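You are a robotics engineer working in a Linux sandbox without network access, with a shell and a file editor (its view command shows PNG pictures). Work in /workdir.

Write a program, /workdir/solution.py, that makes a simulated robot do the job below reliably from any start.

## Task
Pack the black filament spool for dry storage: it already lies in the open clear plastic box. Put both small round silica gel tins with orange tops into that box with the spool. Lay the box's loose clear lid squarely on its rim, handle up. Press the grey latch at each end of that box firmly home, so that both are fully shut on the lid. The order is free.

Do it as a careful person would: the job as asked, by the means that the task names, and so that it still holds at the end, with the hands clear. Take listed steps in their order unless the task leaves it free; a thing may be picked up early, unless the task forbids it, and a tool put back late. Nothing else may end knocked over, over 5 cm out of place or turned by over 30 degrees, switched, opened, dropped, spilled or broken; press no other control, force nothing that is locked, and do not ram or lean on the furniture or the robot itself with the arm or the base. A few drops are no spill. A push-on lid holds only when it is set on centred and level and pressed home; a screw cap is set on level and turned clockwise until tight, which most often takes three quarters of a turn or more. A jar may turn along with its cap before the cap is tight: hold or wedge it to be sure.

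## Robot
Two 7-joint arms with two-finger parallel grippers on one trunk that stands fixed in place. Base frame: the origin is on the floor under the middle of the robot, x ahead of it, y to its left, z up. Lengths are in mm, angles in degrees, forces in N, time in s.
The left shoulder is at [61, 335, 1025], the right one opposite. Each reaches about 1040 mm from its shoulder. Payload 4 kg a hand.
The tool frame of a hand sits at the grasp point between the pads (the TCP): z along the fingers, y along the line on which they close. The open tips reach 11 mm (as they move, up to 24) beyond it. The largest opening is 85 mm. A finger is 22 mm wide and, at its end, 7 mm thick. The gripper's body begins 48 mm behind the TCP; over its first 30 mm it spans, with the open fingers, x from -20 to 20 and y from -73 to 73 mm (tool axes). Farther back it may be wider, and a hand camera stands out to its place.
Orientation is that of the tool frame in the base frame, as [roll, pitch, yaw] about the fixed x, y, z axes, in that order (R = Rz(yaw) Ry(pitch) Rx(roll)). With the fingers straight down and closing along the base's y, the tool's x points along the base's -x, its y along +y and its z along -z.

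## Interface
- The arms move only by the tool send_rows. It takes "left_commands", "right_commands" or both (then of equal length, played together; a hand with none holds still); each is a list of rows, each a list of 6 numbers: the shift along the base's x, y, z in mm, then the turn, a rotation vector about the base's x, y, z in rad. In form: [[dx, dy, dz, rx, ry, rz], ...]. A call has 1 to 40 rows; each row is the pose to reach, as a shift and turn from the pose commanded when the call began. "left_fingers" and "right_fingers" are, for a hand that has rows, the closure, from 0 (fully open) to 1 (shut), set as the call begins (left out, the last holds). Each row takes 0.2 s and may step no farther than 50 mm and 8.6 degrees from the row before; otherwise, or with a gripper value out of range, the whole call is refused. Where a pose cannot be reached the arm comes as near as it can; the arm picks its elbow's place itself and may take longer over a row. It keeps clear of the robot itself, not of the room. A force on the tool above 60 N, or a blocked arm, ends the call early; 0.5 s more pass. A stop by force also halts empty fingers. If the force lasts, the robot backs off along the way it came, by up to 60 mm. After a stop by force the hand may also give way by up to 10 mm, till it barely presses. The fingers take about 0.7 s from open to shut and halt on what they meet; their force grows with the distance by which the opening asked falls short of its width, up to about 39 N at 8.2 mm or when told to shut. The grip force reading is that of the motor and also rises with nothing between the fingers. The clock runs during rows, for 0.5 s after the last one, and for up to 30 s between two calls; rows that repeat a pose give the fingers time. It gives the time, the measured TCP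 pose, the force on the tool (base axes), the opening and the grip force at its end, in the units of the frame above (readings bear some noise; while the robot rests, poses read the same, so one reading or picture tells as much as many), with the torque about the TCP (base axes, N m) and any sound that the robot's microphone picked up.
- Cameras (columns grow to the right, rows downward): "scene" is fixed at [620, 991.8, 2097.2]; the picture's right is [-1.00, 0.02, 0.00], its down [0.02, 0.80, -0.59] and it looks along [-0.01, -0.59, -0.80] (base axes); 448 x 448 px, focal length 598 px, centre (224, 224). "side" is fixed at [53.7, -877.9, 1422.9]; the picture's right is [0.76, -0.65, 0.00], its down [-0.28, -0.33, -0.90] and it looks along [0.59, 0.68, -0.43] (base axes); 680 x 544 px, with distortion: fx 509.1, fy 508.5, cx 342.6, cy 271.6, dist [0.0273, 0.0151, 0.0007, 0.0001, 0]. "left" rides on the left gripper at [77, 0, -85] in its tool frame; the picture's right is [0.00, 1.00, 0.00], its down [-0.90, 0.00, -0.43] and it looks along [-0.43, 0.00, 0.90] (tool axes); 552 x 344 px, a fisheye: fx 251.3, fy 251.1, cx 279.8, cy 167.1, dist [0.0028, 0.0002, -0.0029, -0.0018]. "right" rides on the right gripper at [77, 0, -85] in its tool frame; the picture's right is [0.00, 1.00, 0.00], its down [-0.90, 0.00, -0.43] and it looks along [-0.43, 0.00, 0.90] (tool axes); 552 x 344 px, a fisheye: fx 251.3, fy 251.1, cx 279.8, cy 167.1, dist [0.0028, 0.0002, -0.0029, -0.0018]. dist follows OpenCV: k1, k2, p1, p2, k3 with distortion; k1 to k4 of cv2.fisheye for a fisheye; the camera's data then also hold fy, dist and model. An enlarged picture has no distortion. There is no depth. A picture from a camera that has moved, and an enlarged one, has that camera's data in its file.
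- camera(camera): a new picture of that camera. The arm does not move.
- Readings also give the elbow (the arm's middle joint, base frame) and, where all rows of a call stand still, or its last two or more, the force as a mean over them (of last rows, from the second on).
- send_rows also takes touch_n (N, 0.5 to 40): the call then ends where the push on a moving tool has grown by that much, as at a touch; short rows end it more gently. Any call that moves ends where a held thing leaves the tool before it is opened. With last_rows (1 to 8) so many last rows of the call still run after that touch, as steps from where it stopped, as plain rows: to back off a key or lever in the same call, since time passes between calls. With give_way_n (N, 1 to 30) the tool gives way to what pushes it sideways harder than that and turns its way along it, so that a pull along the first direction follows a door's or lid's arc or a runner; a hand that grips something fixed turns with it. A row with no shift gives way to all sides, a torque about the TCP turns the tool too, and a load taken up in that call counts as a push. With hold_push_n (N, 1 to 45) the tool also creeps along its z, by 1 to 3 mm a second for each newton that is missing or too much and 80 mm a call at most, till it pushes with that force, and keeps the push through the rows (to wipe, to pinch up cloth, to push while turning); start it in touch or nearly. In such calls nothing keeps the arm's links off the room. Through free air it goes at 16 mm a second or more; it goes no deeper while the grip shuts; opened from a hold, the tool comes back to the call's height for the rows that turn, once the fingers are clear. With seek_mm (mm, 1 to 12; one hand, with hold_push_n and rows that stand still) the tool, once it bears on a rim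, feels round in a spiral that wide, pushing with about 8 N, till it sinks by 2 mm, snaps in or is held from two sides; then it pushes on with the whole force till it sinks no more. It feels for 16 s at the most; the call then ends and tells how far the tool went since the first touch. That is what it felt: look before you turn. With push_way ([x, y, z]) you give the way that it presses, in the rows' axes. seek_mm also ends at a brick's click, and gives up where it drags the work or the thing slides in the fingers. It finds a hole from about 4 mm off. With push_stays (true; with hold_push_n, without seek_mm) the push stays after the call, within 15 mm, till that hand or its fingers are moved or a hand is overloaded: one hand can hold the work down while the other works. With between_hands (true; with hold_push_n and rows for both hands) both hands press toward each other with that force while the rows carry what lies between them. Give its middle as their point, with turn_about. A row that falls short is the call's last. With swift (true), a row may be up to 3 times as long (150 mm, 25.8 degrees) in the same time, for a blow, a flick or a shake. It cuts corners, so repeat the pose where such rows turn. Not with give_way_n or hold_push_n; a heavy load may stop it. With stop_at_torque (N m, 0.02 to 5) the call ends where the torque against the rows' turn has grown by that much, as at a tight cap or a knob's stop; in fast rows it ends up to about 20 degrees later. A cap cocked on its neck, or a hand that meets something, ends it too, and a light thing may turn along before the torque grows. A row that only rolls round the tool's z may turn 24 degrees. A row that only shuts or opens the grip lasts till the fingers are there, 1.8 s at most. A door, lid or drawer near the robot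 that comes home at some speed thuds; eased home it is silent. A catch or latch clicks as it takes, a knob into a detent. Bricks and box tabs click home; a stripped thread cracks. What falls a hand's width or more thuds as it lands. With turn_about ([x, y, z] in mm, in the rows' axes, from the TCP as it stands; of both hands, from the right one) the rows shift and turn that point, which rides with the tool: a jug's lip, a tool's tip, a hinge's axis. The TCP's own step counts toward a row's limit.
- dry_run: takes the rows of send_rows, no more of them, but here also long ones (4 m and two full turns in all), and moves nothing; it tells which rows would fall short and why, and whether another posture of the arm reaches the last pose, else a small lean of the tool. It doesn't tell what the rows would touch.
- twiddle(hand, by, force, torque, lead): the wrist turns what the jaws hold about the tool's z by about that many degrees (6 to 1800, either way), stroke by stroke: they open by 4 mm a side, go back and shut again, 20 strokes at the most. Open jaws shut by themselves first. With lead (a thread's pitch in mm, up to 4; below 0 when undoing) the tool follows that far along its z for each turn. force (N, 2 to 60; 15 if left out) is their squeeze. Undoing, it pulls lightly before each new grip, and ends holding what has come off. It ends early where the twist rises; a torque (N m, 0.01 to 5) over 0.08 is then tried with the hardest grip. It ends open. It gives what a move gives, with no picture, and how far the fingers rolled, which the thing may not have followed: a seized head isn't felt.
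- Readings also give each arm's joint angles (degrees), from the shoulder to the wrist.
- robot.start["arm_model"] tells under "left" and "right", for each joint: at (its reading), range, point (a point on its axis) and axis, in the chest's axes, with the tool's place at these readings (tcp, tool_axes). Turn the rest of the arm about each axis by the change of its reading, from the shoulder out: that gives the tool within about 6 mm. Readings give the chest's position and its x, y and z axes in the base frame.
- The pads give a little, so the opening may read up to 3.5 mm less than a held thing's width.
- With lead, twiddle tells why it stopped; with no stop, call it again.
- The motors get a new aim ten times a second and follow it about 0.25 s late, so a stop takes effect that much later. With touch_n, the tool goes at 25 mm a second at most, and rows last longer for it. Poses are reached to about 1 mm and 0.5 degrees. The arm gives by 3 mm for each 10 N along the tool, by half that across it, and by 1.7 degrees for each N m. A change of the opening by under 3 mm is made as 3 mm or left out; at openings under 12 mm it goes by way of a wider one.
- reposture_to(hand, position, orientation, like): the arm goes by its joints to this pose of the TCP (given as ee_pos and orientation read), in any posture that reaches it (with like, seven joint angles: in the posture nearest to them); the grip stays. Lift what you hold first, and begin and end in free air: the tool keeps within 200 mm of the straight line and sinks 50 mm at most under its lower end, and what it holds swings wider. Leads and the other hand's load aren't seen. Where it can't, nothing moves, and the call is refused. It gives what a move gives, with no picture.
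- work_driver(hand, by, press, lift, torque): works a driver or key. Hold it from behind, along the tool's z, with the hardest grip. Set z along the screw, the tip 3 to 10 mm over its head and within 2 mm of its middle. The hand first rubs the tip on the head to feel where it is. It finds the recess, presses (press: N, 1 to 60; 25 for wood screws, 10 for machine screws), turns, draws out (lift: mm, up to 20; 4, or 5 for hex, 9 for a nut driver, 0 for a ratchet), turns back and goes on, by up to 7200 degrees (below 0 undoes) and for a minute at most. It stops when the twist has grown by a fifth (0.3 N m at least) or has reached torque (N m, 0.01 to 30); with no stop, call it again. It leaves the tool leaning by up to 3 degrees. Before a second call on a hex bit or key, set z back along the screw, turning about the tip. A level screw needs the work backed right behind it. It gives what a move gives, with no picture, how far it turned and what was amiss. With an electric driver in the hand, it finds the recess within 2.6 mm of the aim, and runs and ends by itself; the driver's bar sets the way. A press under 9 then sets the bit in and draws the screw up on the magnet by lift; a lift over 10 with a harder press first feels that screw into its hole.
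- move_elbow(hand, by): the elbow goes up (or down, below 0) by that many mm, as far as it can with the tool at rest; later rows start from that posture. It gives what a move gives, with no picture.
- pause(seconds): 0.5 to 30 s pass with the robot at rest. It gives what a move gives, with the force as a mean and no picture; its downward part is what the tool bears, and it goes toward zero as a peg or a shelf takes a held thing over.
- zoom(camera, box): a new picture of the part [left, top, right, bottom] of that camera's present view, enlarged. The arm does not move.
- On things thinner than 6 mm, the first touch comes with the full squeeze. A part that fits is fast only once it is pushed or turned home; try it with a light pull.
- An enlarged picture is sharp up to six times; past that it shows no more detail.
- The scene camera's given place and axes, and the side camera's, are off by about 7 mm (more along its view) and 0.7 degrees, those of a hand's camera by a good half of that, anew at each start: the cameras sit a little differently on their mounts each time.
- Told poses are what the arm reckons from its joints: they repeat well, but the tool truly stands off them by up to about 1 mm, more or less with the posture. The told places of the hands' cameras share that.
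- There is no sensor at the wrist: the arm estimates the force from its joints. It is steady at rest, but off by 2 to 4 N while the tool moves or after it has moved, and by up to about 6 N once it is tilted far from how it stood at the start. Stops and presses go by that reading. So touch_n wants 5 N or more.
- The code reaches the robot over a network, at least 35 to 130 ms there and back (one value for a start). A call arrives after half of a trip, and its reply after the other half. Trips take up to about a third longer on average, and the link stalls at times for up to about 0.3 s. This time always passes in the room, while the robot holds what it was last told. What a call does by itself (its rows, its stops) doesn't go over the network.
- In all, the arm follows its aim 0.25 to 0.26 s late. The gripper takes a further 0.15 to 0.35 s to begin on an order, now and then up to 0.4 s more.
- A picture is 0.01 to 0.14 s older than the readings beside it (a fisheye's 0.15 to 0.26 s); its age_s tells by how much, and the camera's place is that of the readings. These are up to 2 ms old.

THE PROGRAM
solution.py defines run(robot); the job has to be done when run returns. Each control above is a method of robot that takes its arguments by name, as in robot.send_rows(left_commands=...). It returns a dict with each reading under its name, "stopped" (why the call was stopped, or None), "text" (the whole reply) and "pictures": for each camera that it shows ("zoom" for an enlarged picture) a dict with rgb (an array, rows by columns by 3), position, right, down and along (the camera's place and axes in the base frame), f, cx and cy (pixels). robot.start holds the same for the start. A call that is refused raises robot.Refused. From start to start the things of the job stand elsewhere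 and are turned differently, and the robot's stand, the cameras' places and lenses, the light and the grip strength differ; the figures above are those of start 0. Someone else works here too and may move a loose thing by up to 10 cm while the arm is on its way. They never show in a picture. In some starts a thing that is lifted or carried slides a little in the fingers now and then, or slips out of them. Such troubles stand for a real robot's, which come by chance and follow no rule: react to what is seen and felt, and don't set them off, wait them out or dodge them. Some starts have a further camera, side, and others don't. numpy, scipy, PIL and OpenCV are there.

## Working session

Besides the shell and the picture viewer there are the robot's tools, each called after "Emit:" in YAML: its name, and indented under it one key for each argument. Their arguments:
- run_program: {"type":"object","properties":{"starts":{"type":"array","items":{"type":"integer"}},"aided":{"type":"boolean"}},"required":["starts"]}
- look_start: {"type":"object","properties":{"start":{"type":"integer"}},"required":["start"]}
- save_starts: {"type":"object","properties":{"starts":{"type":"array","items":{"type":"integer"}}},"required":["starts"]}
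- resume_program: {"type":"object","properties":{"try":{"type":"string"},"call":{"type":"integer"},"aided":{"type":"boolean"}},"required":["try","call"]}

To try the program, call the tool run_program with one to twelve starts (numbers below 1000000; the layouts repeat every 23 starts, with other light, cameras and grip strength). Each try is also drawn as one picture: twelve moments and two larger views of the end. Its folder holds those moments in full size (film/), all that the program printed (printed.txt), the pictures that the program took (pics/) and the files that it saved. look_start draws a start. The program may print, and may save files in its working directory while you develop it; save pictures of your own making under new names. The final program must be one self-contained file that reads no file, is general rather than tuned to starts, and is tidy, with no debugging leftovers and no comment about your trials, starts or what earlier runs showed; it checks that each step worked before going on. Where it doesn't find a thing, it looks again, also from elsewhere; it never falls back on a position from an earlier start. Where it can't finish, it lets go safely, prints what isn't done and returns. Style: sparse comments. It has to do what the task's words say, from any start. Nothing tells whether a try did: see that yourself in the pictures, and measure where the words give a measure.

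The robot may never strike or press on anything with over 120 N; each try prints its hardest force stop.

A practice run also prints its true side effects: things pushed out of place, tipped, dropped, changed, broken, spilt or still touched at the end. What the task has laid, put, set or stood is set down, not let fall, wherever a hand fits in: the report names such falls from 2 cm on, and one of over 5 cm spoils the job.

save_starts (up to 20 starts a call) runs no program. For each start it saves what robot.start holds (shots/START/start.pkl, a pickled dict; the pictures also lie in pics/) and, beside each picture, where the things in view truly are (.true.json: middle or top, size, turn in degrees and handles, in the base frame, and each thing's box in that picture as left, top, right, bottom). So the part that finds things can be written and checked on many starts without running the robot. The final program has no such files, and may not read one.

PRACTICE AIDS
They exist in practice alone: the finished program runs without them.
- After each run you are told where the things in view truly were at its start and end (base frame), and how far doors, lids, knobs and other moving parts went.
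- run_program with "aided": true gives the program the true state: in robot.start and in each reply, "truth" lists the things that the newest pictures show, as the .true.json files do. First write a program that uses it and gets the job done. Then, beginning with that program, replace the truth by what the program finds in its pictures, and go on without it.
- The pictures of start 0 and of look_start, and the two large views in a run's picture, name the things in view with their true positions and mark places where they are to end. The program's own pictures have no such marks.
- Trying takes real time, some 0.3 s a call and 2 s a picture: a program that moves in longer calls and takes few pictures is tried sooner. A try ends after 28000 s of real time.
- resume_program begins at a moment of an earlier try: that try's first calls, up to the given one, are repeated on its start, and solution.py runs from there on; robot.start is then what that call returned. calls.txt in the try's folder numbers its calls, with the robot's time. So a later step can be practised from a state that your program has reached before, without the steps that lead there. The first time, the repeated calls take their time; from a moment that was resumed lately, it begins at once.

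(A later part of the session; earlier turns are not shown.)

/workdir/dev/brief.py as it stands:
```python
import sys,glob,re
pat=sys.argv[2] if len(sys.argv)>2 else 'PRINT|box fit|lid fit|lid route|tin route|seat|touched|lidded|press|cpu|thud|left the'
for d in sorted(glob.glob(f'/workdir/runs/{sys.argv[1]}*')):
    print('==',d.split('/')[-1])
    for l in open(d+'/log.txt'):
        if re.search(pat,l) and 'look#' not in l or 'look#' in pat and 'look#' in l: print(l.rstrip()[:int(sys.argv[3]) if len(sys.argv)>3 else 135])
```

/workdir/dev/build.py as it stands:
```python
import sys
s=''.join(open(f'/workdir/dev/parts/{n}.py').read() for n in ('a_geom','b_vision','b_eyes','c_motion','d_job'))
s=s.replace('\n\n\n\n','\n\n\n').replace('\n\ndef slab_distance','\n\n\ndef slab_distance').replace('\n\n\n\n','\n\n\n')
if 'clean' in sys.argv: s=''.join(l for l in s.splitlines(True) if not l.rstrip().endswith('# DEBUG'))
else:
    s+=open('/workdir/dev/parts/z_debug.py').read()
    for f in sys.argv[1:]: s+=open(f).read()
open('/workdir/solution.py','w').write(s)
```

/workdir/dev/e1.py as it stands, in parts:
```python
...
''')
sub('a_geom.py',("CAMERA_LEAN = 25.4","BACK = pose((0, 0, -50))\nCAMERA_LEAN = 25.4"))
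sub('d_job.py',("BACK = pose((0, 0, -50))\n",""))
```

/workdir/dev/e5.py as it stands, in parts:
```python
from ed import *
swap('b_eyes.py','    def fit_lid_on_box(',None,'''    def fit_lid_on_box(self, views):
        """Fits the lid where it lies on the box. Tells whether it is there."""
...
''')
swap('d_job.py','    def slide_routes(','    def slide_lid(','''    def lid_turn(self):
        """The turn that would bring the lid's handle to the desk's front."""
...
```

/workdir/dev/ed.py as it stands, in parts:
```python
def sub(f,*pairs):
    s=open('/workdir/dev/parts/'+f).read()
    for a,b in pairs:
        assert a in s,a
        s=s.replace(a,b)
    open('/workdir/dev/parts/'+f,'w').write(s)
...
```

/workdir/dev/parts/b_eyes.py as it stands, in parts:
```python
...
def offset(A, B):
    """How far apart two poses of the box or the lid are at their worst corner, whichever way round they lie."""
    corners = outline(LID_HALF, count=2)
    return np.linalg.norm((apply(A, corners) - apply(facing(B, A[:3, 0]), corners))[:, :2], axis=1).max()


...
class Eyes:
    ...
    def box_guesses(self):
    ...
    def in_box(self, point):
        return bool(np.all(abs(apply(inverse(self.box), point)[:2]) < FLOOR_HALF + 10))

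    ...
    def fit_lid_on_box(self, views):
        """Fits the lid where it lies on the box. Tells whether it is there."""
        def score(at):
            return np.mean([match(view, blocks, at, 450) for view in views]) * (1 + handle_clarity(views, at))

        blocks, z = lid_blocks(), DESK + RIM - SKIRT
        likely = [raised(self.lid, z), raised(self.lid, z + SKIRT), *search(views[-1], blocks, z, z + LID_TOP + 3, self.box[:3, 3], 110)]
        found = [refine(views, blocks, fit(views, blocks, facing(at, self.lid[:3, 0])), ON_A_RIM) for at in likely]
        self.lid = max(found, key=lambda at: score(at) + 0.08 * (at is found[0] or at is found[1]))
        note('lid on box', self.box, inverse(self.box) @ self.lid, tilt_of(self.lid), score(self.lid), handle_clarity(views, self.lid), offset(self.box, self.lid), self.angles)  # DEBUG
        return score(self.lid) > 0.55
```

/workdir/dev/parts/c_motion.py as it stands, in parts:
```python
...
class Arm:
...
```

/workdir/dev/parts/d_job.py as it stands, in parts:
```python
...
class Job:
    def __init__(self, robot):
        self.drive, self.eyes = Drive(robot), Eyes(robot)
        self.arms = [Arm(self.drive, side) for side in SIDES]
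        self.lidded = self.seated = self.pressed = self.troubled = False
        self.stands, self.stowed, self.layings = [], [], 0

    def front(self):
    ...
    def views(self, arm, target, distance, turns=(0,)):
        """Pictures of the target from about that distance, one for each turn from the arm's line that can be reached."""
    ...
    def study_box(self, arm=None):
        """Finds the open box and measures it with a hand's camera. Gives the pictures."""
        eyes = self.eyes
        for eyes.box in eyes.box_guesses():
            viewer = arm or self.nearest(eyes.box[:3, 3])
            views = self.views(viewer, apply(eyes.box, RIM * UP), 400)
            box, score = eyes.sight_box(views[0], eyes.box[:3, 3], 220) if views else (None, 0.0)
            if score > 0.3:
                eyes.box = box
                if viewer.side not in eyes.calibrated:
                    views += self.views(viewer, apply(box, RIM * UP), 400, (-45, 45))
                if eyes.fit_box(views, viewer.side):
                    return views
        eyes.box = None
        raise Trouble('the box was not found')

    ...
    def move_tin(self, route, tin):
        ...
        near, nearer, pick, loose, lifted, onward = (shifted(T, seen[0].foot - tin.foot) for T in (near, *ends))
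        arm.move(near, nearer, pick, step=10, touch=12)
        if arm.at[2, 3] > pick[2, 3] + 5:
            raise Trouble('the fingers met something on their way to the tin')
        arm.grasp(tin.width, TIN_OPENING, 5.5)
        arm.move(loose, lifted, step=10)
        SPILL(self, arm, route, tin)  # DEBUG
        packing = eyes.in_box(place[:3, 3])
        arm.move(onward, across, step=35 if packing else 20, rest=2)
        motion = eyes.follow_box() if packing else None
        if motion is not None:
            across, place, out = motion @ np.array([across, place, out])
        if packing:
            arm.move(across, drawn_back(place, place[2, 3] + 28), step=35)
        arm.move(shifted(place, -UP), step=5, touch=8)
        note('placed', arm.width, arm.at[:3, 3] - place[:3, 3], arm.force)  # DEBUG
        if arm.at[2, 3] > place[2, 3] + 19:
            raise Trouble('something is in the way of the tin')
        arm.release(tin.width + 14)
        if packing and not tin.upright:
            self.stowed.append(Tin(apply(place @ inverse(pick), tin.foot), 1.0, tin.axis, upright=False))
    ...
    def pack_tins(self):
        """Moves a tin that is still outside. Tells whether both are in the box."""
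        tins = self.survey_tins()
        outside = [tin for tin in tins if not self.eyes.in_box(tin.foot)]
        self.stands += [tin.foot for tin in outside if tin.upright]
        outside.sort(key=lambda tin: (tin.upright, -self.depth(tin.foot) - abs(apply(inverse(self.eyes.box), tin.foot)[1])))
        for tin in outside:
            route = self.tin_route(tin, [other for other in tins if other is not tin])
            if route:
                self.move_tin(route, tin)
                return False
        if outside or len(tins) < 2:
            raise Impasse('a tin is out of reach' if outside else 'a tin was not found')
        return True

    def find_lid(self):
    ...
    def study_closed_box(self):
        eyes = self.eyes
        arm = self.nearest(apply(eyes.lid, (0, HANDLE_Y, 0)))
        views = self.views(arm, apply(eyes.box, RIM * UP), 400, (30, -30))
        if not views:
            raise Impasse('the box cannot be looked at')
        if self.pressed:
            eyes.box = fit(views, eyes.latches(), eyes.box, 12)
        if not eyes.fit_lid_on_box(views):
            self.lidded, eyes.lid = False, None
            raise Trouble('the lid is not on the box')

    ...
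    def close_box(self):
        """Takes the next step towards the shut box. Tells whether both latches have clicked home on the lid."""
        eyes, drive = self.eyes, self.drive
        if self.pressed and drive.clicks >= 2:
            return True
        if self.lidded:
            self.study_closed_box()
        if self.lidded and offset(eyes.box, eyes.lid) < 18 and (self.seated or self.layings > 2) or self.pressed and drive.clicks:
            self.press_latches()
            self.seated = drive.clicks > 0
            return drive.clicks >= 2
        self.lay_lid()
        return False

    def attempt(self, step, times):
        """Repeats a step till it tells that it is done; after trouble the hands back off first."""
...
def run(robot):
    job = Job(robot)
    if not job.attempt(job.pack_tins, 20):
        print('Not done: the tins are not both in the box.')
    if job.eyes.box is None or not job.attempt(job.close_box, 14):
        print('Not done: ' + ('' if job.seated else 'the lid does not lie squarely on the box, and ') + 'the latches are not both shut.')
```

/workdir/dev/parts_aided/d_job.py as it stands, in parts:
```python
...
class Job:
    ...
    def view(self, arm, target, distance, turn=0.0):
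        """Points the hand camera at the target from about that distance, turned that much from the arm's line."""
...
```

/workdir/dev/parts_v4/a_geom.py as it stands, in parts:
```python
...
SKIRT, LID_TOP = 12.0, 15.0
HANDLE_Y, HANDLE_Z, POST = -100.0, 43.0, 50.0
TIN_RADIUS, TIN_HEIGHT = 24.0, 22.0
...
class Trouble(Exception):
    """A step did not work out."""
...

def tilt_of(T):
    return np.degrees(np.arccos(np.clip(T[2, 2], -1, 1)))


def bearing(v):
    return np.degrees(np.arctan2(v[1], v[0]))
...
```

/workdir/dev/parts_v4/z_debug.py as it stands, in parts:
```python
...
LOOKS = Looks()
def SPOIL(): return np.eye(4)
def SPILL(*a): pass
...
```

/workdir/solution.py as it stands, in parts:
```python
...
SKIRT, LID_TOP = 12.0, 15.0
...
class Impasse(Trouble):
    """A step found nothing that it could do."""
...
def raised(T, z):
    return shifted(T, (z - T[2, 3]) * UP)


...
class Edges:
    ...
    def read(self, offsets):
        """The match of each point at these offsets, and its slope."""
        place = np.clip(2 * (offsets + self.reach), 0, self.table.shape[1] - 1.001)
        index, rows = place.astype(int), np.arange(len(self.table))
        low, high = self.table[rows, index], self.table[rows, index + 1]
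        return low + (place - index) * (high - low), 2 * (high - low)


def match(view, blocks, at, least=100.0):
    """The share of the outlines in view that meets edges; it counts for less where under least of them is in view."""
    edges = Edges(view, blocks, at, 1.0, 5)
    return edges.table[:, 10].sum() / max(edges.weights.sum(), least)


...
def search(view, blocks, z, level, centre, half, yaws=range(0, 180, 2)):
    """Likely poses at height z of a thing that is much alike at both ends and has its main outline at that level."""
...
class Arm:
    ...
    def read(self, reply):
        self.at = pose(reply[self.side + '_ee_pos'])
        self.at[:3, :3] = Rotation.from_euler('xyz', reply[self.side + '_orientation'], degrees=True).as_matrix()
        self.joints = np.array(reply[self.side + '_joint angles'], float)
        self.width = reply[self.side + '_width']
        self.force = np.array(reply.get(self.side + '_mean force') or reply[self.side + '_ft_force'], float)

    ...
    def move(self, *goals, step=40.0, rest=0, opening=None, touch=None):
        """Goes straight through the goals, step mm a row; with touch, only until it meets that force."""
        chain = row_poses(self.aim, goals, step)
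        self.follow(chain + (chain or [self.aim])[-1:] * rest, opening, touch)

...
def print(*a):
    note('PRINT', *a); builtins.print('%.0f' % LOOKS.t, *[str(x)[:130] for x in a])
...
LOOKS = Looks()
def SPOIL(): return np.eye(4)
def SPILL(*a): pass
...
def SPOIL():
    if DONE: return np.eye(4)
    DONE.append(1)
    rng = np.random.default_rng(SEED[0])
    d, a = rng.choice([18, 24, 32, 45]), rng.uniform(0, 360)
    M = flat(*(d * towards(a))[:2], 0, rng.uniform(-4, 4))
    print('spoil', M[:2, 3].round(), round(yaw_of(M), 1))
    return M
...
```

Emit:
run_program:
  starts: [1,4,7,11,16,20]
  aided: true

```text
start 1: the program ran to its end; ended at 223 s after 87 calls; force stops 0; side effects: none; picture: runs/045_start1/film.png
truly, at the start (base frame, mm): silica gel tin middle [530.0, 450.0, 751.0], turned -90.0 degrees; low storage box top [750.0, 100.0, 744.0], turned 0.0 degrees; silica gel tin middle [538.0, 295.0, 751.0], turned -108.0 degrees; low storage box lid middle [715.0, -397.0, 765.0], turned -87.0 degrees; low storage box rim top [750.0, 100.0, 980.0], turned 0.0 degrees; low storage box front latch middle [750.0, -182.0, 950.0], turned to 70.0 degrees (shut 0.0, open 70.0); low storage box back latch middle [750.0, 382.0, 950.0], turned to 70.0 degrees (shut 0.0, open 70.0)
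truly, at the end (base frame, mm): silica gel tin middle [530.0, 450.0, 751.0], turned -90.0 degrees; silica gel tin middle [538.0, 295.0, 751.0], turned -108.0 degrees; low storage box lid middle [752.0, 101.0, 993.0], turned 0.0 degrees; low storage box rim top [754.0, 99.0, 980.0], turned 0.0 degrees; low storage box front latch middle [752.0, -154.0, 972.0], turned to 0.0 degrees (shut 0.0, open 70.0); low storage box back latch middle [755.0, 353.0, 972.0], turned to 0.0 degrees (shut 0.0, open 70.0); shaft coupler middle [1016.0, -464.0, 949.0], turned -90.0 degrees; mouse middle [730.0, 625.0, 761.0], turned -65.0 degrees; shaft coupler middle [1019.0, -498.0, 949.0], turned -107.0 degrees; mouse mat middle [775.0, 585.0, 741.0], turned -87.0 degrees; bed spring middle [1014.0, -461.0, 884.0], turned -97.0 degrees; bed spring middle [1013.0, -487.0, 884.0], turned -87.0 degrees; orange organiser top row left drawer middle [1054.0, -498.0, 948.0], slid to 0.0 (shut 0.0, open 80.0); filament spool middle [763.0, -9.0, 775.0], turned 0.0 degrees; bed spring middle [1013.0, -514.0, 884.0], turned -87.0 degrees; brass nozzle middle [1012.0, -565.0, 943.0], turned -82.0 degrees
truly, parts that move: low storage box front latch turns from 0 (shut) to 70 (open) degrees: 70 at the start, -0 to 70 on the way, 0 at the end; low storage box back latch turns from 0 (shut) to 70 (open) degrees: 70 at the start, -0 to 70 on the way, 0 at the end; orange organiser top row left drawer slides from 0 (shut) to 80 (open) mm: 0 at the start, 0 to 0 on the way, 0 at the end; middle desk unit top drawer slides from 0 (shut) to 400 (open) mm: 0 at the start, 0 to 0 on the way, 0 at the end; middle desk unit fourth drawer slides from 0 (shut) to 400 (open) mm: 0 at the start, 0 to 0 on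 the way, 0 at the end; left desk unit top drawer slides from 0 (shut) to 400 (open) mm: 0 at the start, 0 to 0 on the way, 0 at the end; middle desk unit middle drawer slides from 0 (shut) to 400 (open) mm: 0 at the start, 0 to 0 on the way, 0 at the end; portal printer power switch slides from 0 (shut) to 14 (open) mm: 0 at the start, 0 to 0 on the way, 0 at the end
89 spoil [30. 10.] -1.4

start 4: the program ran to its end; ended at 199 s after 83 calls; force stops 0; side effects: none; picture: runs/045_start4/film.png
truly, at the start (base frame, mm): silica gel tin middle [92.0, 658.0, 751.0], turned -45.0 degrees; low storage box top [495.0, 566.0, 744.0], turned 45.0 degrees; silica gel tin middle [195.0, 559.0, 751.0], turned -41.0 degrees; low storage box lid middle [834.0, 198.0, 765.0], turned -45.0 degrees; low storage box rim top [495.0, 566.0, 980.0], turned 45.0 degrees; low storage box front latch middle [695.0, 366.0, 950.0], turned to 70.0 degrees (shut 0.0, open 70.0); low storage box back latch middle [295.0, 765.0, 950.0], turned to 70.0 degrees (shut 0.0, open 70.0)
truly, at the end (base frame, mm): silica gel tin middle [92.0, 658.0, 751.0], turned -45.0 degrees; low storage box top [489.0, 563.0, 744.0], turned 46.0 degrees; silica gel tin middle [195.0, 559.0, 751.0], turned -41.0 degrees; low storage box lid middle [491.0, 563.0, 993.0], turned 46.0 degrees; low storage box rim top [489.0, 563.0, 980.0], turned 46.0 degrees; low storage box front latch middle [671.0, 387.0, 972.0], turned to 0.0 degrees (shut 0.0, open 70.0); low storage box back latch middle [307.0, 739.0, 972.0], turned to 0.0 degrees (shut 0.0, open 70.0); mouse middle [110.0, 923.0, 761.0], turned -20.0 degrees; mouse mat middle [170.0, 926.0, 741.0], turned -42.0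 degrees; shaft coupler middle [1082.0, 355.0, 949.0], turned -45.0 degrees; filament spool middle [574.0, 496.0, 775.0], turned 46.0 degrees; shaft coupler middle [1108.0, 334.0, 949.0], turned -62.0 degrees; bed spring middle [1078.0, 355.0, 884.0], turned -52.0 degrees
truly, parts that move: low storage box front latch turns from 0 (shut) to 70 (open) degrees: 70 at the start, -0 to 70 on the way, 0 at the end; low storage box back latch turns from 0 (shut) to 70 (open) degrees: 70 at the start, -0 to 70 on the way, 0 at the end; middle desk unit top drawer slides from 0 (shut) to 400 (open) mm: 0 at the start, 0 to 0 on the way, 0 at the end; middle desk unit fourth drawer slides from 0 (shut) to 400 (open) mm: 0 at the start, 0 to 0 on the way, 0 at the end; left desk unit top drawer slides from 0 (shut) to 400 (open) mm: 0 at the start, 0 to 0 on the way, 0 at the end; middle desk unit middle drawer slides from 0 (shut) to 400 (open) mm: 0 at the start, 0 to 0 on the way, 0 at the end; left desk unit fourth drawer slides from 0 (shut) to 400 (open) mm: 0 at the start, 0 to 0 on the way, 0 at the end; portal printer power switch slides from 0 (shut) to 14 (open) mm: 0 at the start, 0 to 0 on the way, 0 at the end
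65 spoil [ 2. 45.] -3.3

start 7: the program ran to its end; ended at 296 s after 112 calls; force stops 0; side effects: none; picture: runs/045_start7/film.png
truly, at the start (base frame, mm): silica gel tin middle [530.0, 450.0, 751.0], turned -90.0 degrees; low storage box top [750.0, 100.0, 744.0], turned 0.0 degrees; silica gel tin middle [532.0, 327.0, 751.0], turned -26.0 degrees; low storage box lid middle [730.0, -400.0, 765.0], turned -90.0 degrees; low storage box rim top [750.0, 100.0, 980.0], turned 0.0 degrees; low storage box front latch middle [750.0, -182.0, 950.0], turned to 70.0 degrees (shut 0.0, open 70.0); low storage box back latch middle [750.0, 382.0, 950.0], turned to 70.0 degrees (shut 0.0, open 70.0)
truly, at the end (base frame, mm): silica gel tin middle [530.0, 450.0, 751.0], turned -90.0 degrees; low storage box top [743.0, 100.0, 744.0], turned 1.0 degrees; silica gel tin middle [532.0, 327.0, 751.0], turned -26.0 degrees; low storage box lid middle [742.0, 98.0, 993.0], turned 1.0 degrees; low storage box rim top [743.0, 100.0, 980.0], turned 1.0 degrees; low storage box front latch middle [749.0, -153.0, 972.0], turned to 0.0 degrees (shut 0.0, open 70.0); low storage box back latch middle [737.0, 353.0, 972.0], turned to 0.0 degrees (shut 0.0, open 70.0); mouse middle [730.0, 625.0, 761.0], turned -65.0 degrees; shaft coupler middle [1016.0, -464.0, 949.0], turned -90.0 degrees; mouse mat middle [775.0, 585.0, 741.0], turned -87.0 degrees; shaft coupler middle [1019.0, -498.0, 949.0], turned -107.0 degrees; bed spring middle [1014.0, -461.0, 884.0], turned -97.0 degrees; filament spool middle [755.0, -8.0, 775.0], turned 1.0 degrees; bed spring middle [1013.0, -487.0, 884.0], turned -87.0 degrees; orange organiser top row left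 drawer middle [1054.0, -498.0, 948.0], slid to 0.0 (shut 0.0, open 80.0); bed spring middle [1013.0, -514.0, 884.0], turned -87.0 degrees
truly, parts that move: low storage box front latch turns from 0 (shut) to 70 (open) degrees: 70 at the start, -0 to 70 on the way, 0 at the end; low storage box back latch turns from 0 (shut) to 70 (open) degrees: 70 at the start, -0 to 70 on the way, 0 at the end; orange organiser top row left drawer slides from 0 (shut) to 80 (open) mm: 0 at the start, 0 to 0 on the way, 0 at the end; middle desk unit top drawer slides from 0 (shut) to 400 (open) mm: 0 at the start, 0 to 0 on the way, 0 at the end; middle desk unit fourth drawer slides from 0 (shut) to 400 (open) mm: 0 at the start, 0 to 0 on the way, 0 at the end; left desk unit top drawer slides from 0 (shut) to 400 (open) mm: 0 at the start, 0 to 0 on the way, 0 at the end; middle desk unit middle drawer slides from 0 (shut) to 400 (open) mm: 0 at the start, 0 to 0 on the way, 0 at the end; left desk unit fourth drawer slides from 0 (shut) to 400 (open) mm: 0 at the start, 0 to 0 on the way, 0 at the end
96 spoil [16. 18.] -3.0

start 11: the program ran to its end; ended at 243 s after 102 calls; force stops 0; side effects: none; picture: runs/045_start11/film.png
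truly, at the start (base frame, mm): silica gel tin middle [226.0, 539.0, 751.0], turned 50.0 degrees; low storage box top [495.0, 566.0, 744.0], turned 45.0 degrees; silica gel tin middle [141.0, 608.0, 751.0], turned -45.0 degrees; low storage box lid middle [834.0, 198.0, 765.0], turned -45.0 degrees; low storage box rim top [495.0, 566.0, 980.0], turned 45.0 degrees; low storage box front latch middle [695.0, 366.0, 950.0], turned to 70.0 degrees (shut 0.0, open 70.0); low storage box back latch middle [295.0, 765.0, 950.0], turned to 70.0 degrees (shut 0.0, open 70.0); low storage box middle [495.0, 566.0, 860.0], turned 45.0 degrees
truly, at the end (base frame, mm): silica gel tin middle [226.0, 539.0, 751.0], turned 50.0 degrees; low storage box top [492.0, 566.0, 744.0], turned 44.0 degrees; silica gel tin middle [141.0, 608.0, 751.0], turned -45.0 degrees; low storage box lid middle [492.0, 567.0, 993.0], turned 44.0 degrees; low storage box rim top [492.0, 566.0, 980.0], turned 44.0 degrees; low storage box front latch middle [669.0, 385.0, 972.0], turned to 0.0 degrees (shut 0.0, open 70.0); low storage box back latch middle [315.0, 747.0, 972.0], turned to 0.0 degrees (shut 0.0, open 70.0); mouse middle [110.0, 923.0, 761.0], turned -20.0 degrees; mouse mat middle [170.0, 926.0, 741.0], turned -42.0 degrees; shaft coupler middle [1082.0, 355.0, 949.0], turned -45.0 degrees; filament spool middle [575.0, 495.0, 775.0], turned 44.0 degrees; shaft coupler middle [1108.0, 334.0, 949.0], turned -62.0 degrees; bed spring middle [1078.0, 355.0, 884.0], turned -52.0 degrees
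truly, parts that move: low storage box front latch turns from 0 (shut) to 70 (open) degrees: 70 at the start, -0 to 70 on the way, 0 at the end; low storage box back latch turns from 0 (shut) to 70 (open) degrees: 70 at the start, -0 to 70 on the way, 0 at the end; middle desk unit top drawer slides from 0 (shut) to 400 (open) mm: 0 at the start, 0 to 0 on the way, 0 at the end; middle desk unit fourth drawer slides from 0 (shut) to 400 (open) mm: 0 at the start, 0 to 0 on the way, 0 at the end; left desk unit top drawer slides from 0 (shut) to 400 (open) mm: 0 at the start, 0 to 0 on the way, 0 at the end; middle desk unit middle drawer slides from 0 (shut) to 400 (open) mm: 0 at the start, 0 to 0 on the way, 0 at the end; left desk unit fourth drawer slides from 0 (shut) to 400 (open) mm: 0 at the start, 0 to 0 on the way, 0 at the end; portal printer power switch slides from 0 (shut) to 14 (open) mm: 0 at the start, 0 to 0 on the way, 0 at the end
66 spoil [  3. -32.] -2.7

start 16: the program ran to its end; ended at 227 s after 89 calls; force stops 0; side effects: none; picture: runs/045_start16/film.png
truly, at the start (base frame, mm): silica gel tin middle [530.0, 450.0, 751.0], turned -90.0 degrees; low storage box top [750.0, 100.0, 744.0], turned 0.0 degrees; silica gel tin middle [537.0, 287.0, 751.0], turned 86.0 degrees; low storage box lid middle [730.0, -400.0, 765.0], turned -90.0 degrees; low storage box rim top [750.0, 100.0, 980.0], turned 0.0 degrees; low storage box front latch middle [750.0, -182.0, 950.0], turned to 70.0 degrees (shut 0.0, open 70.0); low storage box back latch middle [750.0, 382.0, 950.0], turned to 70.0 degrees (shut 0.0, open 70.0)
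truly, at the end (base frame, mm): silica gel tin middle [530.0, 450.0, 751.0], turned -90.0 degrees; low storage box top [749.0, 97.0, 744.0], turned 0.0 degrees; silica gel tin middle [537.0, 287.0, 751.0], turned 86.0 degrees; low storage box lid middle [749.0, 96.0, 993.0], turned 0.0 degrees; low storage box rim top [749.0, 97.0, 980.0], turned 0.0 degrees; low storage box front latch middle [747.0, -156.0, 972.0], turned to 0.0 degrees (shut 0.0, open 70.0); low storage box back latch middle [750.0, 350.0, 972.0], turned to 0.0 degrees (shut 0.0, open 70.0); shaft coupler middle [1016.0, -464.0, 949.0], turned -90.0 degrees; shaft coupler middle [1019.0, -498.0, 949.0], turned -107.0 degrees; mouse middle [730.0, 625.0, 761.0], turned -65.0 degrees; mouse mat middle [775.0, 585.0, 741.0], turned -87.0 degrees; bed spring middle [1014.0, -461.0, 884.0], turned -97.0 degrees; bed spring middle [1013.0, -487.0, 884.0], turned -87.0 degrees; orange organiser top row left drawer middle [1054.0, -498.0, 948.0], slid to 0.0 (shut 0.0, open 80.0); bed spring middle [1013.0, -514.0, 884.0], turned -87.0 degrees; filament spool middle [759.0, -11.0, 775.0], turned 0.0 degrees
truly, parts that move: low storage box front latch turns from 0 (shut) to 70 (open) degrees: 70 at the start, -0 to 70 on the way, 0 at the end; low storage box back latch turns from 0 (shut) to 70 (open) degrees: 70 at the start, -0 to 70 on the way, 0 at the end; orange organiser top row left drawer slides from 0 (shut) to 80 (open) mm: 0 at the start, 0 to 0 on the way, 0 at the end; middle desk unit top drawer slides from 0 (shut) to 400 (open) mm: 0 at the start, 0 to 0 on the way, 0 at the end; middle desk unit fourth drawer slides from 0 (shut) to 400 (open) mm: 0 at the start, 0 to 0 on the way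, 0 at the end; left desk unit top drawer slides from 0 (shut) to 400 (open) mm: 0 at the start, 0 to 0 on the way, 0 at the end; middle desk unit middle drawer slides from 0 (shut) to 400 (open) mm: 0 at the start, 0 to 0 on the way, 0 at the end; portal printer power switch slides from 0 (shut) to 14 (open) mm: 0 at the start, 0 to 0 on the way, 0 at the end
94 spoil [ -3. -45.] -2.9

start 20: the program ran to its end; ended at 235 s after 90 calls; force stops 0; side effects: none; picture: runs/045_start20/film.png
truly, at the start (base frame, mm): silica gel tin middle [532.0, 259.0, 751.0], turned 96.0 degrees; low storage box top [750.0, 100.0, 744.0], turned 0.0 degrees; silica gel tin middle [530.0, 380.0, 751.0], turned -90.0 degrees; low storage box lid middle [730.0, -400.0, 765.0], turned -90.0 degrees; low storage box rim top [750.0, 100.0, 980.0], turned 0.0 degrees; low storage box front latch middle [750.0, -182.0, 950.0], turned to 70.0 degrees (shut 0.0, open 70.0); low storage box back latch middle [750.0, 382.0, 950.0], turned to 70.0 degrees (shut 0.0, open 70.0)
truly, at the end (base frame, mm): silica gel tin middle [532.0, 259.0, 751.0], turned 96.0 degrees; low storage box top [749.0, 99.0, 744.0], turned 0.0 degrees; silica gel tin middle [530.0, 380.0, 751.0], turned -90.0 degrees; low storage box lid middle [749.0, 99.0, 993.0], turned 0.0 degrees; low storage box rim top [749.0, 99.0, 980.0], turned 0.0 degrees; low storage box front latch middle [750.0, -155.0, 972.0], turned to 0.0 degrees (shut 0.0, open 70.0); low storage box back latch middle [749.0, 352.0, 972.0], turned to 0.0 degrees (shut 0.0, open 70.0); shaft coupler middle [1017.0, -464.0, 949.0], turned -90.0 degrees; shaft coupler middle [1019.0, -498.0, 949.0], turned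 -107.0 degrees; mouse middle [730.0, 625.0, 761.0], turned -65.0 degrees; mouse mat middle [775.0, 585.0, 741.0], turned -87.0 degrees; bed spring middle [1014.0, -461.0, 884.0], turned -97.0 degrees; bed spring middle [1013.0, -487.0, 884.0], turned -87.0 degrees; orange organiser top row left drawer middle [1054.0, -498.0, 948.0], slid to 0.0 (shut 0.0, open 80.0); bed spring middle [1013.0, -514.0, 884.0], turned -87.0 degrees; brass nozzle middle [1012.0, -565.0, 943.0], turned -82.0 degrees
truly, parts that move: low storage box front latch turns from 0 (shut) to 70 (open) degrees: 70 at the start, -0 to 70 on the way, 0 at the end; low storage box back latch turns from 0 (shut) to 70 (open) degrees: 70 at the start, -0 to 70 on the way, 0 at the end; orange organiser top row left drawer slides from 0 (shut) to 80 (open) mm: 0 at the start, 0 to 0 on the way, 0 at the end; middle desk unit top drawer slides from 0 (shut) to 400 (open) mm: 0 at the start, 0 to 0 on the way, 0 at the end; middle desk unit fourth drawer slides from 0 (shut) to 400 (open) mm: 0 at the start, 0 to 0 on the way, 0 at the end; left desk unit top drawer slides from 0 (shut) to 400 (open) mm: 0 at the start, 0 to 0 on the way, 0 at the end; middle desk unit middle drawer slides from 0 (shut) to 400 (open) mm: 0 at the start, 0 to 0 on the way, 0 at the end; portal printer power switch slides from 0 (shut) to 14 (open) mm: 0 at the start, 0 to 0 on the way, 0 at the end
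91 spoil [ 20. -40.] 3.3
```

```bash
cd /workdir/dev; python3 brief.py 045 'touched|seat|lid on box|PRINT|press' 130; cat > e_back.py <<'E'

DONE = []
MODE = []
plain_seat, plain_retrace = Job.seat_lid, Arm.retrace
def seat_lid(self, arm, seat):
    if not DONE:
        DONE.append(1)
        raise Trouble('injected')
    return plain_seat(self, arm, seat)
def retrace(self, mark):
    if MODE and len(DONE) == 1 and self.load:
        DONE.append(2)
        raise Trouble('injected retrace failure')
    plain_retrace(self, mark)
Job.seat_lid, Arm.retrace = seat_lid, retrace
def run(robot, whole=run):
    if robot.start['pictures']['scene']['position'][0] > 0 and [o for o in robot.start['truth'] if o['name'] == 'low storage box' and abs(o.get('yaw', 0)) > 20]: MODE.append(1)
    Job.pack_tins = lambda self: bool(self.study_box())
    whole(robot)
E
python3 build.py e_back.py
```

```text
== 045_start1
   89 PRINT spoil [30.0 10.0] -1.40
   94 touched [-0.52 0.18 11.5] [1.20 -0.80 0.30]
  103 seat 8 [-1.02 -0.32 11.4] 10.1
  111 seat 12 [0.38 2.68 9.2] 10.1
  125 lid on box <749.4 101.9 740.0 |-0.1> <32.7 12.3 242.6 |-1.1> 3.7 0.90 0.55 40.5 {-1: 70, 1: 70}
  153 touched [0.82 0.35 13.6] [1.90 -3.5 -3.2]
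  162 seat 8 [1.62 -3.8 0.48] 10.1
  177 lid on box <749.4 101.9 740.0 |-0.1> <1.2 0.1 226.6 |-0.4> 0.65 0.87 0.67 3.2 {-1: 70, 1: 70}
  216 press [13.4 25.1] -0.30 2
== 045_start11
   66 PRINT spoil [3.0 -32.0] -2.70
   71 touched [0.53 -0.59 12.4] [-1.10 -1.40 -0.90]
   80 seat 8 [0.93 -0.79 3.0] 9.7
   88 seat 12 [0.43 -5.0 3.3] 9.7
  103 lid on box <491.9 567.0 740.0 |45.0> <0.1 -30.3 234.3 |-0.8> 2.14 0.91 0.63 32.9 {-1: 70, 1: 70}
  124 touched [-0.71 4.8 9.7] [-0.90 -1.30 0.50]
  132 seat 8 [-0.11 5.0 11.9] 9.9
  141 seat 12 [-0.11 4.5 9.2] 9.9
  154 lid on box <491.9 567.0 740.0 |45.0> <0.8 5.2 234.1 |-0.6> 1.99 0.98 0.68 7.7 {-1: 70, 1: 70}
  175 touched [-0.01 0.76 11.4] [0.40 -1.00 0.00]
  183 seat 8 [0.09 -0.44 1.10] 9.9
  197 lid on box <491.9 567.0 740.0 |45.0> <-0.3 2.6 223.8 |-0.6> 0.24 0.96 0.60 5.4 {-1: 70, 1: 70}
  236 press [17.8 16.2] 6.2 2
== 045_start16
   94 PRINT spoil [-3.0 -45.0] -2.90
  100 touched [-0.01 0.45 10.1] [-1.00 -0.10 -3.0]
  109 seat 8 [0.39 -1.65 2.40] 9.6
  134 lid on box <749.4 100.8 740.0 |-0.0> <-3.9 -38.5 232.1 |-1.3> 0.44 0.66 0.36 43.5 {-1: 70, 1: 70}
  155 touched [0.15 -0.08 9.9] [-0.50 0.20 -0.80]
  163 seat 8 [-0.05 -2.08 -2.31] 9.6
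  178 lid on box <749.4 100.8 740.0 |-0.0> <-0.5 -6.2 227.4 |-0.2> 1.03 0.96 0.63 6.8 {-1: 70, 1: 70}
  220 press [15.0 25.2] -1.24 2
== 045_start20
   91 PRINT spoil [20.0 -40.0] 3.3
   96 touched [-0.24 -0.37 11.9] [-0.80 0.60 1.10]
  105 seat 8 [0.66 -2.47 10.7] 9.6
  114 seat 12 [0.16 -1.47 11.1] 9.6
  138 lid on box <748.4 101.7 740.0 |0.1> <18.0 -37.3 238.1 |6.5> 0.50 0.86 0.64 73 {-1: 70, 1: 70}
  161 touched [-0.00 -0.55 -1.32] [1.60 1.27 0.53]
  170 seat 8 [0.10 -2.15 -0.82] 9.6
  185 lid on box <748.4 101.7 740.0 |0.1> <-2.2 -2.9 224.4 |0.1> 0.95 0.91 0.60 4.3 {-1: 70, 1: 70}
  227 press [16.3 23.1] 0.51 2
== 045_start4
   65 PRINT spoil [2.00 45.0] -3.3
   70 touched [0.35 -0.07 11.2] [-0.80 2.80 -2.70]
   79 seat 8 [1.15 -1.67 11.0] 9.6
   87 seat 12 [0.95 -0.77 11.1] 9.6
  101 lid on box <495.5 564.0 740.0 |44.9> <0.8 41.3 240.8 |-1.3> 2.79 0.98 0.65 45.5 {-1: 70, 1: 70}
  122 touched [-0.65 0.43 10.7] [-3.1 1.10 0.30]
  131 seat 8 [-0.15 1.03 0.20] 9.6
  145 lid on box <495.5 564.0 740.0 |44.9> <-3.5 2.3 224.5 |1.2> 0.47 1.03 0.64 10.8 {-1: 70, 1: 70}
  192 press [26.2 12.1] 5.4 2
== 045_start7
   96 PRINT spoil [16.0 18.0] -3.0
  100 touched [-0.94 -0.26 12.4] [3.5 1.30 -0.70]
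  109 seat 8 [0.26 -1.96 12.4] 9.5
  118 seat 12 [-2.74 -0.26 8.9] 10.1
  146 lid on box <748.9 101.7 740.0 |0.1> <11.3 14.8 239.1 |-0.8> 0.91 0.69 0.40 22.4 {-1: 70, 1: 70}
  171 touched [-0.23 -0.91 17.5] [2.90 1.80 -2.00]
  180 seat 8 [-0.43 -1.71 3.5] 10.1
  188 seat 12 [-3.7 0.39 4.6] 9.5
  204 lid on box <748.9 101.7 740.0 |0.1> <-4.8 7.7 230.2 |0.7> 1.17 0.85 0.60 12.8 {-1: 70, 1: 70}
  225 touched [2.77 -0.61 10.0] [4.8 4.4 -0.80]
  234 seat 8 [3.8 -1.91 -0.51] 9.5
  250 lid on box <748.9 101.7 740.0 |0.1> <-6.6 -2.9 229.2 |1.2> 0.76 0.91 0.62 13.7 {-1: 70, 1: 70}
  288 press [15.4 20.1] 3.3 2
```

Emit:
run_program:
  starts: [2,9]
  aided: true

```text
start 2: the program ran to its end; ended at 268 s after 98 calls; force stops 0; side effects: none; picture: runs/046_start2/film.png
truly, at the start (base frame, mm): silica gel tin middle [530.0, 450.0, 751.0], turned -90.0 degrees; low storage box top [750.0, 100.0, 744.0], turned 0.0 degrees; silica gel tin middle [536.0, 292.0, 751.0], turned 82.0 degrees; low storage box lid middle [730.0, -400.0, 765.0], turned -90.0 degrees; low storage box rim top [750.0, 100.0, 980.0], turned 0.0 degrees; low storage box front latch middle [750.0, -182.0, 950.0], turned to 70.0 degrees (shut 0.0, open 70.0); low storage box back latch middle [750.0, 382.0, 950.0], turned to 70.0 degrees (shut 0.0, open 70.0)
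truly, at the end (base frame, mm): silica gel tin middle [530.0, 450.0, 751.0], turned -90.0 degrees; low storage box top [749.0, 102.0, 744.0], turned 1.0 degrees; silica gel tin middle [536.0, 292.0, 751.0], turned 82.0 degrees; low storage box lid middle [750.0, 101.0, 993.0], turned 1.0 degrees; low storage box rim top [749.0, 102.0, 980.0], turned 1.0 degrees; low storage box front latch middle [753.0, -151.0, 972.0], turned to 0.0 degrees (shut 0.0, open 70.0); low storage box back latch middle [745.0, 355.0, 972.0], turned to 0.0 degrees (shut 0.0, open 70.0); shaft coupler middle [1016.0, -464.0, 949.0], turned -90.0 degrees; mouse middle [730.0, 625.0, 761.0], turned -65.0 degrees; shaft coupler middle [1019.0, -498.0, 949.0], turned -107.0 degrees; mouse mat middle [775.0, 585.0, 741.0], turned -87.0 degrees; bed spring middle [1014.0, -461.0, 884.0], turned -97.0 degrees; bed spring middle [1013.0, -487.0, 884.0], turned -87.0 degrees; orange organiser top row left drawer middle [1054.0, -498.0, 948.0], slid to 0.0 (shut 0.0, open 80.0); bed spring middle [1013.0, -514.0, 884.0], turned -87.0 degrees; filament spool middle [760.0, -6.0, 775.0], turned 1.0 degrees
truly, parts that move: low storage box front latch turns from 0 (shut) to 70 (open) degrees: 70 at the start, -0 to 70 on the way, 0 at the end; low storage box back latch turns from 0 (shut) to 70 (open) degrees: 70 at the start, -0 to 70 on the way, 0 at the end; orange organiser top row left drawer slides from 0 (shut) to 80 (open) mm: 0 at the start, 0 to 0 on the way, 0 at the end; middle desk unit top drawer slides from 0 (shut) to 400 (open) mm: 0 at the start, 0 to 0 on the way, 0 at the end; middle desk unit fourth drawer slides from 0 (shut) to 400 (open) mm: 0 at the start, 0 to 0 on the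 way, 0 at the end; left desk unit top drawer slides from 0 (shut) to 400 (open) mm: 0 at the start, 0 to 0 on the way, 0 at the end; middle desk unit middle drawer slides from 0 (shut) to 400 (open) mm: 0 at the start, 0 to 0 on the way, 0 at the end; left desk unit fourth drawer slides from 0 (shut) to 400 (open) mm: 0 at the start, 0 to 0 on the way, 0 at the end
114 Injected.

start 9: the program ran to its end; ended at 181 s after 81 calls; force stops 0; side effects: none; picture: runs/046_start9/film.png
truly, at the start (base frame, mm): silica gel tin middle [92.0, 658.0, 751.0], turned -45.0 degrees; low storage box top [495.0, 566.0, 744.0], turned 45.0 degrees; silica gel tin middle [276.0, 491.0, 751.0], turned 124.0 degrees; low storage box lid middle [834.0, 198.0, 765.0], turned -45.0 degrees; low storage box rim top [495.0, 566.0, 980.0], turned 45.0 degrees; low storage box front latch middle [695.0, 366.0, 950.0], turned to 70.0 degrees (shut 0.0, open 70.0); low storage box back latch middle [295.0, 765.0, 950.0], turned to 70.0 degrees (shut 0.0, open 70.0)
truly, at the end (base frame, mm): silica gel tin middle [92.0, 658.0, 751.0], turned -45.0 degrees; low storage box top [492.0, 566.0, 744.0], turned 45.0 degrees; silica gel tin middle [276.0, 491.0, 751.0], turned 124.0 degrees; low storage box lid middle [493.0, 565.0, 993.0], turned 45.0 degrees; low storage box rim top [492.0, 566.0, 980.0], turned 45.0 degrees; low storage box front latch middle [672.0, 387.0, 972.0], turned to 0.0 degrees (shut 0.0, open 70.0); low storage box back latch middle [312.0, 744.0, 972.0], turned to 0.0 degrees (shut 0.0, open 70.0); mouse wheel middle [120.0, 951.0, 770.0], turned to 0.0 degrees (shut 0.0, open 360.0); mouse middle [110.0, 923.0, 761.0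], turned -20.0 degrees; mouse mat middle [170.0, 926.0, 741.0], turned -42.0 degrees; shaft coupler middle [1082.0, 355.0, 949.0], turned -45.0 degrees; filament spool middle [576.0, 496.0, 775.0], turned 45.0 degrees; shaft coupler middle [1108.0, 334.0, 949.0], turned -62.0 degrees; bed spring middle [1078.0, 355.0, 884.0], turned -52.0 degrees
truly, parts that move: low storage box front latch turns from 0 (shut) to 70 (open) degrees: 70 at the start, -0 to 70 on the way, 0 at the end; low storage box back latch turns from 0 (shut) to 70 (open) degrees: 70 at the start, -0 to 70 on the way, 0 at the end; middle desk unit top drawer slides from 0 (shut) to 400 (open) mm: 0 at the start, 0 to 0 on the way, 0 at the end; middle desk unit fourth drawer slides from 0 (shut) to 400 (open) mm: 0 at the start, 0 to 0 on the way, 0 at the end; left desk unit top drawer slides from 0 (shut) to 400 (open) mm: 0 at the start, 0 to 0 on the way, 0 at the end; middle desk unit middle drawer slides from 0 (shut) to 400 (open) mm: 0 at the start, 0 to 0 on the way, 0 at the end; left desk unit fourth drawer slides from 0 (shut) to 400 (open) mm: 0 at the start, 0 to 0 on the way, 0 at the end; portal printer power switch slides from 0 (shut) to 14 (open) mm: 0 at the start, 0 to 0 on the way, 0 at the end
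69 While backing off, injected retrace failure.
81 Injected.
```

```bash
cd /workdir/dev; python3 - <<'E'
from ed import *
sub('d_job.py',
("        self.stands, self.stowed, self.layings = [], [], 0\n","        self.stands, self.stowed = [], []\n        self.deliveries = self.searches = self.layings = 0\n"),
("""        eyes = self.eyes
        for eyes.box in eyes.box_guesses():""","""        eyes, known = self.eyes, self.eyes.box
        for eyes.box in eyes.box_guesses():"""),
("""        eyes.box = None
        raise Trouble('the box was not found')""","""        eyes.box = known
        raise Trouble('the box was not found')"""),
("""        arm.move(onward, across, step=35 if packing else 20, rest=2)
""","""        try:
            arm.move(onward, across, step=35 if packing else 20, rest=2)
        finally:
            self.deliveries += eyes.in_box(arm.at[:3, 3])
"""),
("""        if outside or len(tins) < 2:
            raise Impasse('a tin is out of reach' if outside else 'a tin was not found')
        return True
""","""        if outside:
            raise Impasse('a tin is out of reach')
        if len(tins) < 2:
            self.searches += 1
            if self.searches < 2 or self.deliveries < 2:
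                raise Impasse('a tin was not found')
            print('Both tins were carried into the box, but one is hidden from view.')
        return True
"""),
("            self.lidded, eyes.lid = False, None\n","            self.lidded, self.seated, eyes.lid = False, False, None\n"),
("""        if self.lidded and offset(eyes.box, eyes.lid) < 18 and (self.seated or self.layings > 2) or self.pressed and drive.clicks:
""","""        square = self.lidded and offset(eyes.box, eyes.lid) < 18 and (self.seated or self.layings > 2)
        if square or self.pressed and drive.clicks:
"""),
("""        print('Not done: the tins are not both in the box.')
    if job.eyes.box is None or not job.attempt(job.close_box, 14):
        print('Not done: ' + ('' if job.seated else 'the lid does not lie squarely on the box, and ') + 'the latches are not both shut.')
""","""        print('Not done: the tins are not both in the box, so the lid is not laid on and the latches are not shut.')
    elif not job.attempt(job.close_box, 14):
        lid = '' if job.seated else 'the lid does not lie squarely on the box, and '
        print(f'Not done: {lid}the latches are not both shut.')
"""))
sub('b_eyes.py',
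("""        likely = [raised(self.lid, z), raised(self.lid, z + SKIRT), *search(views[-1], blocks, z, z + LID_TOP + 3, self.box[:3, 3], 110)]
""","""        likely = [raised(self.lid, z), raised(self.lid, z + SKIRT)]
        likely += search(views[-1], blocks, z, z + LID_TOP + 3, self.box[:3, 3], 110)
"""))
E
python3 build.py clean; cd ..; awk 'length>125{print FILENAME": "FNR": "length}' solution.py; wc solution.py; python3 - <<'E'
import ast,re,collections
s=open('/workdir/solution.py').read()
t=ast.parse(s)
names=collections.Counter(re.findall(r'[A-Za-z_]\w*',s))
defs=[n.name for n in ast.walk(t) if isinstance(n,(ast.FunctionDef,ast.ClassDef))]
defs+=[x.id for n in ast.walk(t) if isinstance(n,ast.Assign) for tg in n.targets for x in ast.walk(tg) if isinstance(x,ast.Name)]
defs+=[x.attr for n in ast.walk(t) if isinstance(n,ast.Assign) for tg in n.targets for x in ast.walk(tg) if isinstance(x,ast.Attribute)]
defs+=[a.asname or a.name for n in ast.walk(t) if isinstance(n,(ast.Import,ast.ImportFrom)) for a in n.names]
defs+=[a.arg for n in ast.walk(t) if isinstance(n,ast.arguments) for a in n.args]
print('once:',[d for d in set(defs) if names[d]<2])
# locals stored and never loaded
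for f in ast.walk(t):
    if isinstance(f,ast.FunctionDef):
        st={x.id for x in ast.walk(f) if isinstance(x,ast.Name) and isinstance(x.ctx,ast.Store)}|{a.arg for a in f.args.args}
        ld={x.id for x in ast.walk(f) if isinstance(x,ast.Name) and isinstance(x.ctx,ast.Load)}
        if st-ld-{'_','self'}: print(f.name,st-ld-{'_','self'})
L=s.split('\n')
for i,l in enumerate(L):
    if re.match(r'(def|class) ',l) and not (L[i-1]=='' and L[i-2]=='' and L[i-3]!=''): print('blank',i+1,l)
print([ (i+1,l) for i,l in enumerate(L) if '#' in l]); print(re.findall(r'note\(|DEBUG|SPILL|SPOIL|LOOKS|open\(|truth',s))
print([(i+1,l[:40]) for i,l in enumerate(L) if re.match(r'[A-Z_, ]+ =',l) and i>25])
E
```

```text
solution.py: 373: 128
solution.py: 563: 128
solution.py: 744: 128
solution.py: 804: 129
solution.py: 929: 128
solution.py: 1108: 132
solution.py: 1118: 126
solution.py: 1137: 126
solution.py: 1139: 130
solution.py: 1160: 128
solution.py: 1251: 128
solution.py: 1420: 129
 1505  9690 77358 solution.py
once: ['POST', 'tilt_of', '__call__', 'run']
[(10, '# Box frame: origin under its middle, x across, y along. Lid frame: likewise, with the handle at -y.')]
[]
[(40, '    T = np.eye(4)'), (110, '    T = np.array(A)'), (127, 'BACK = pose((0, 0, -50))'), (128, 'CAMERA_LEAN = 25.4'), (129, 'CAMERA = pose((77, 0, -85), (0, -CAMERA_'), (132, 'GREY = np.float32([99.5, 94, 103])'), (133, 'ON_A_PLANE, ON_A_RIM = (100, 100, 0.001,'), (134, 'NUDGES = [pose(*(0.01 * unit).reshape(2,'), (692, '            R = R @ turns[:, i]'), (694, '        T = np.tile(np.eye(4), (len(q), '), (704, '            J = np.concatenate([np.cross'), (707, '                J = np.concatenate([J, n'), (940, '        T = route.poses[0]'), (964, 'TIN_OPENING, LID_OPENING, SLIDE_OPENING,'), (980, '    T = pose(turn=(-slope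, 0, 0)) @ pose'), (1042, '                T = tool((0, 0, 0), head'), (1043, '                T = shifted(T, target - '), (1421, '            T = tool((0, 0, 0), bearing(')]
```

```bash
cd /workdir/dev; python3 - <<'E'
from ed import *
sub('a_geom.py',("HANDLE_Y, HANDLE_Z, POST = -100.0, 43.0, 50.0","HANDLE_Y, HANDLE_Z = -100.0, 43.0"),
("""def tilt_of(T):
    return np.degrees(np.arccos(np.clip(T[2, 2], -1, 1)))


""",""))
sub('z_debug.py',("def SPOIL()","def tilt_of(T): return np.degrees(np.arccos(np.clip(T[2, 2], -1, 1)))\ndef SPOIL()"))
E
awk 'length>125 && !/# DEBUG/{print FILENAME":"FNR": "$0}' parts/[abcd]_[gvemj]*.py; for f in b_vision b_eyes c_motion d_job; do head -3 parts/$f.py | cat -A | cut -c1-60; done
```

```text
parts/b_eyes.py:110:         return [Tin(*found, upright=False) for found in find_overturned(view, np.array([*centre[:2], DESK + TIN_RADIUS]), half)]
parts/b_vision.py:244:         fields.append(slope / np.hypot(np.linalg.norm(slope, axis=-1, keepdims=True), 0.1) * minimum_filter(free, 5)[..., None])
parts/c_motion.py:132:         """The cost of following each path from its posture with the wrist bent; infinite where that fails or comes too near."""
parts/c_motion.py:192:         rows = {arm.side + '_commands': [np.r_[difference(arm.aim, T)].tolist() for T in chain] for arm, chain in chains.items()}
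parts/c_motion.py:318:                 costs = base[owner] + self.model.rate(q, paths[owner], obstacles, bend) + 6 + 0.04 * abs(q - self.joints).max(1)
parts/d_job.py:149:             starts = [(slant, *shafts([tin.foot], fine, grip, slant, TIN_OPENING, 20)) for slant in ((0, 35, 70) if lean else (0,))]
parts/d_job.py:159:                     costs = cost + place_costs + abs(wrap(coarse - heading)) / 20 + abs(wrap(heading - line)) / 25 + slant / 5
parts/d_job.py:178:         for cost, slant, pick, place in sorted(self.tin_grips(arm, tin, obstacles, spots, packing), key=lambda g: g[0])[:400]:
parts/d_job.py:180:             way = (lifted, raised(lifted, height), drawn_back(place, height)) if packing else self.low_way(pick, place, obstacles)
parts/d_job.py:201:         spots = [(s, 0 if any(eyes.in_box(t.foot) for t in others) else 20 - np.linalg.norm(s - eyes.spool) / 12) for s in grid]
parts/d_job.py:295:         if score > match(view, lid_blocks(), refine([view], lid_blocks(), eyes.lid), 450) + 0.05 and offset(eyes.lid, lid) > 10:
parts/d_job.py:470:         for turn, lean, along in itertools.product((0, -15, 15, -30, 30, -42, 42, -52, 52, -62, 62), (56, 64, 72), (0, -35, 35)):
$
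$
GREY = np.float32([99.5, 94, 103])$
$
$
def facing(at, direction):$
$
def slab_distance(offsets):$
    """Signed distance to a block, from a point's offsets be
$
$
TIN_OPENING, LID_OPENING, SLIDE_OPENING, HANDLE_WIDTH = 74, 
```

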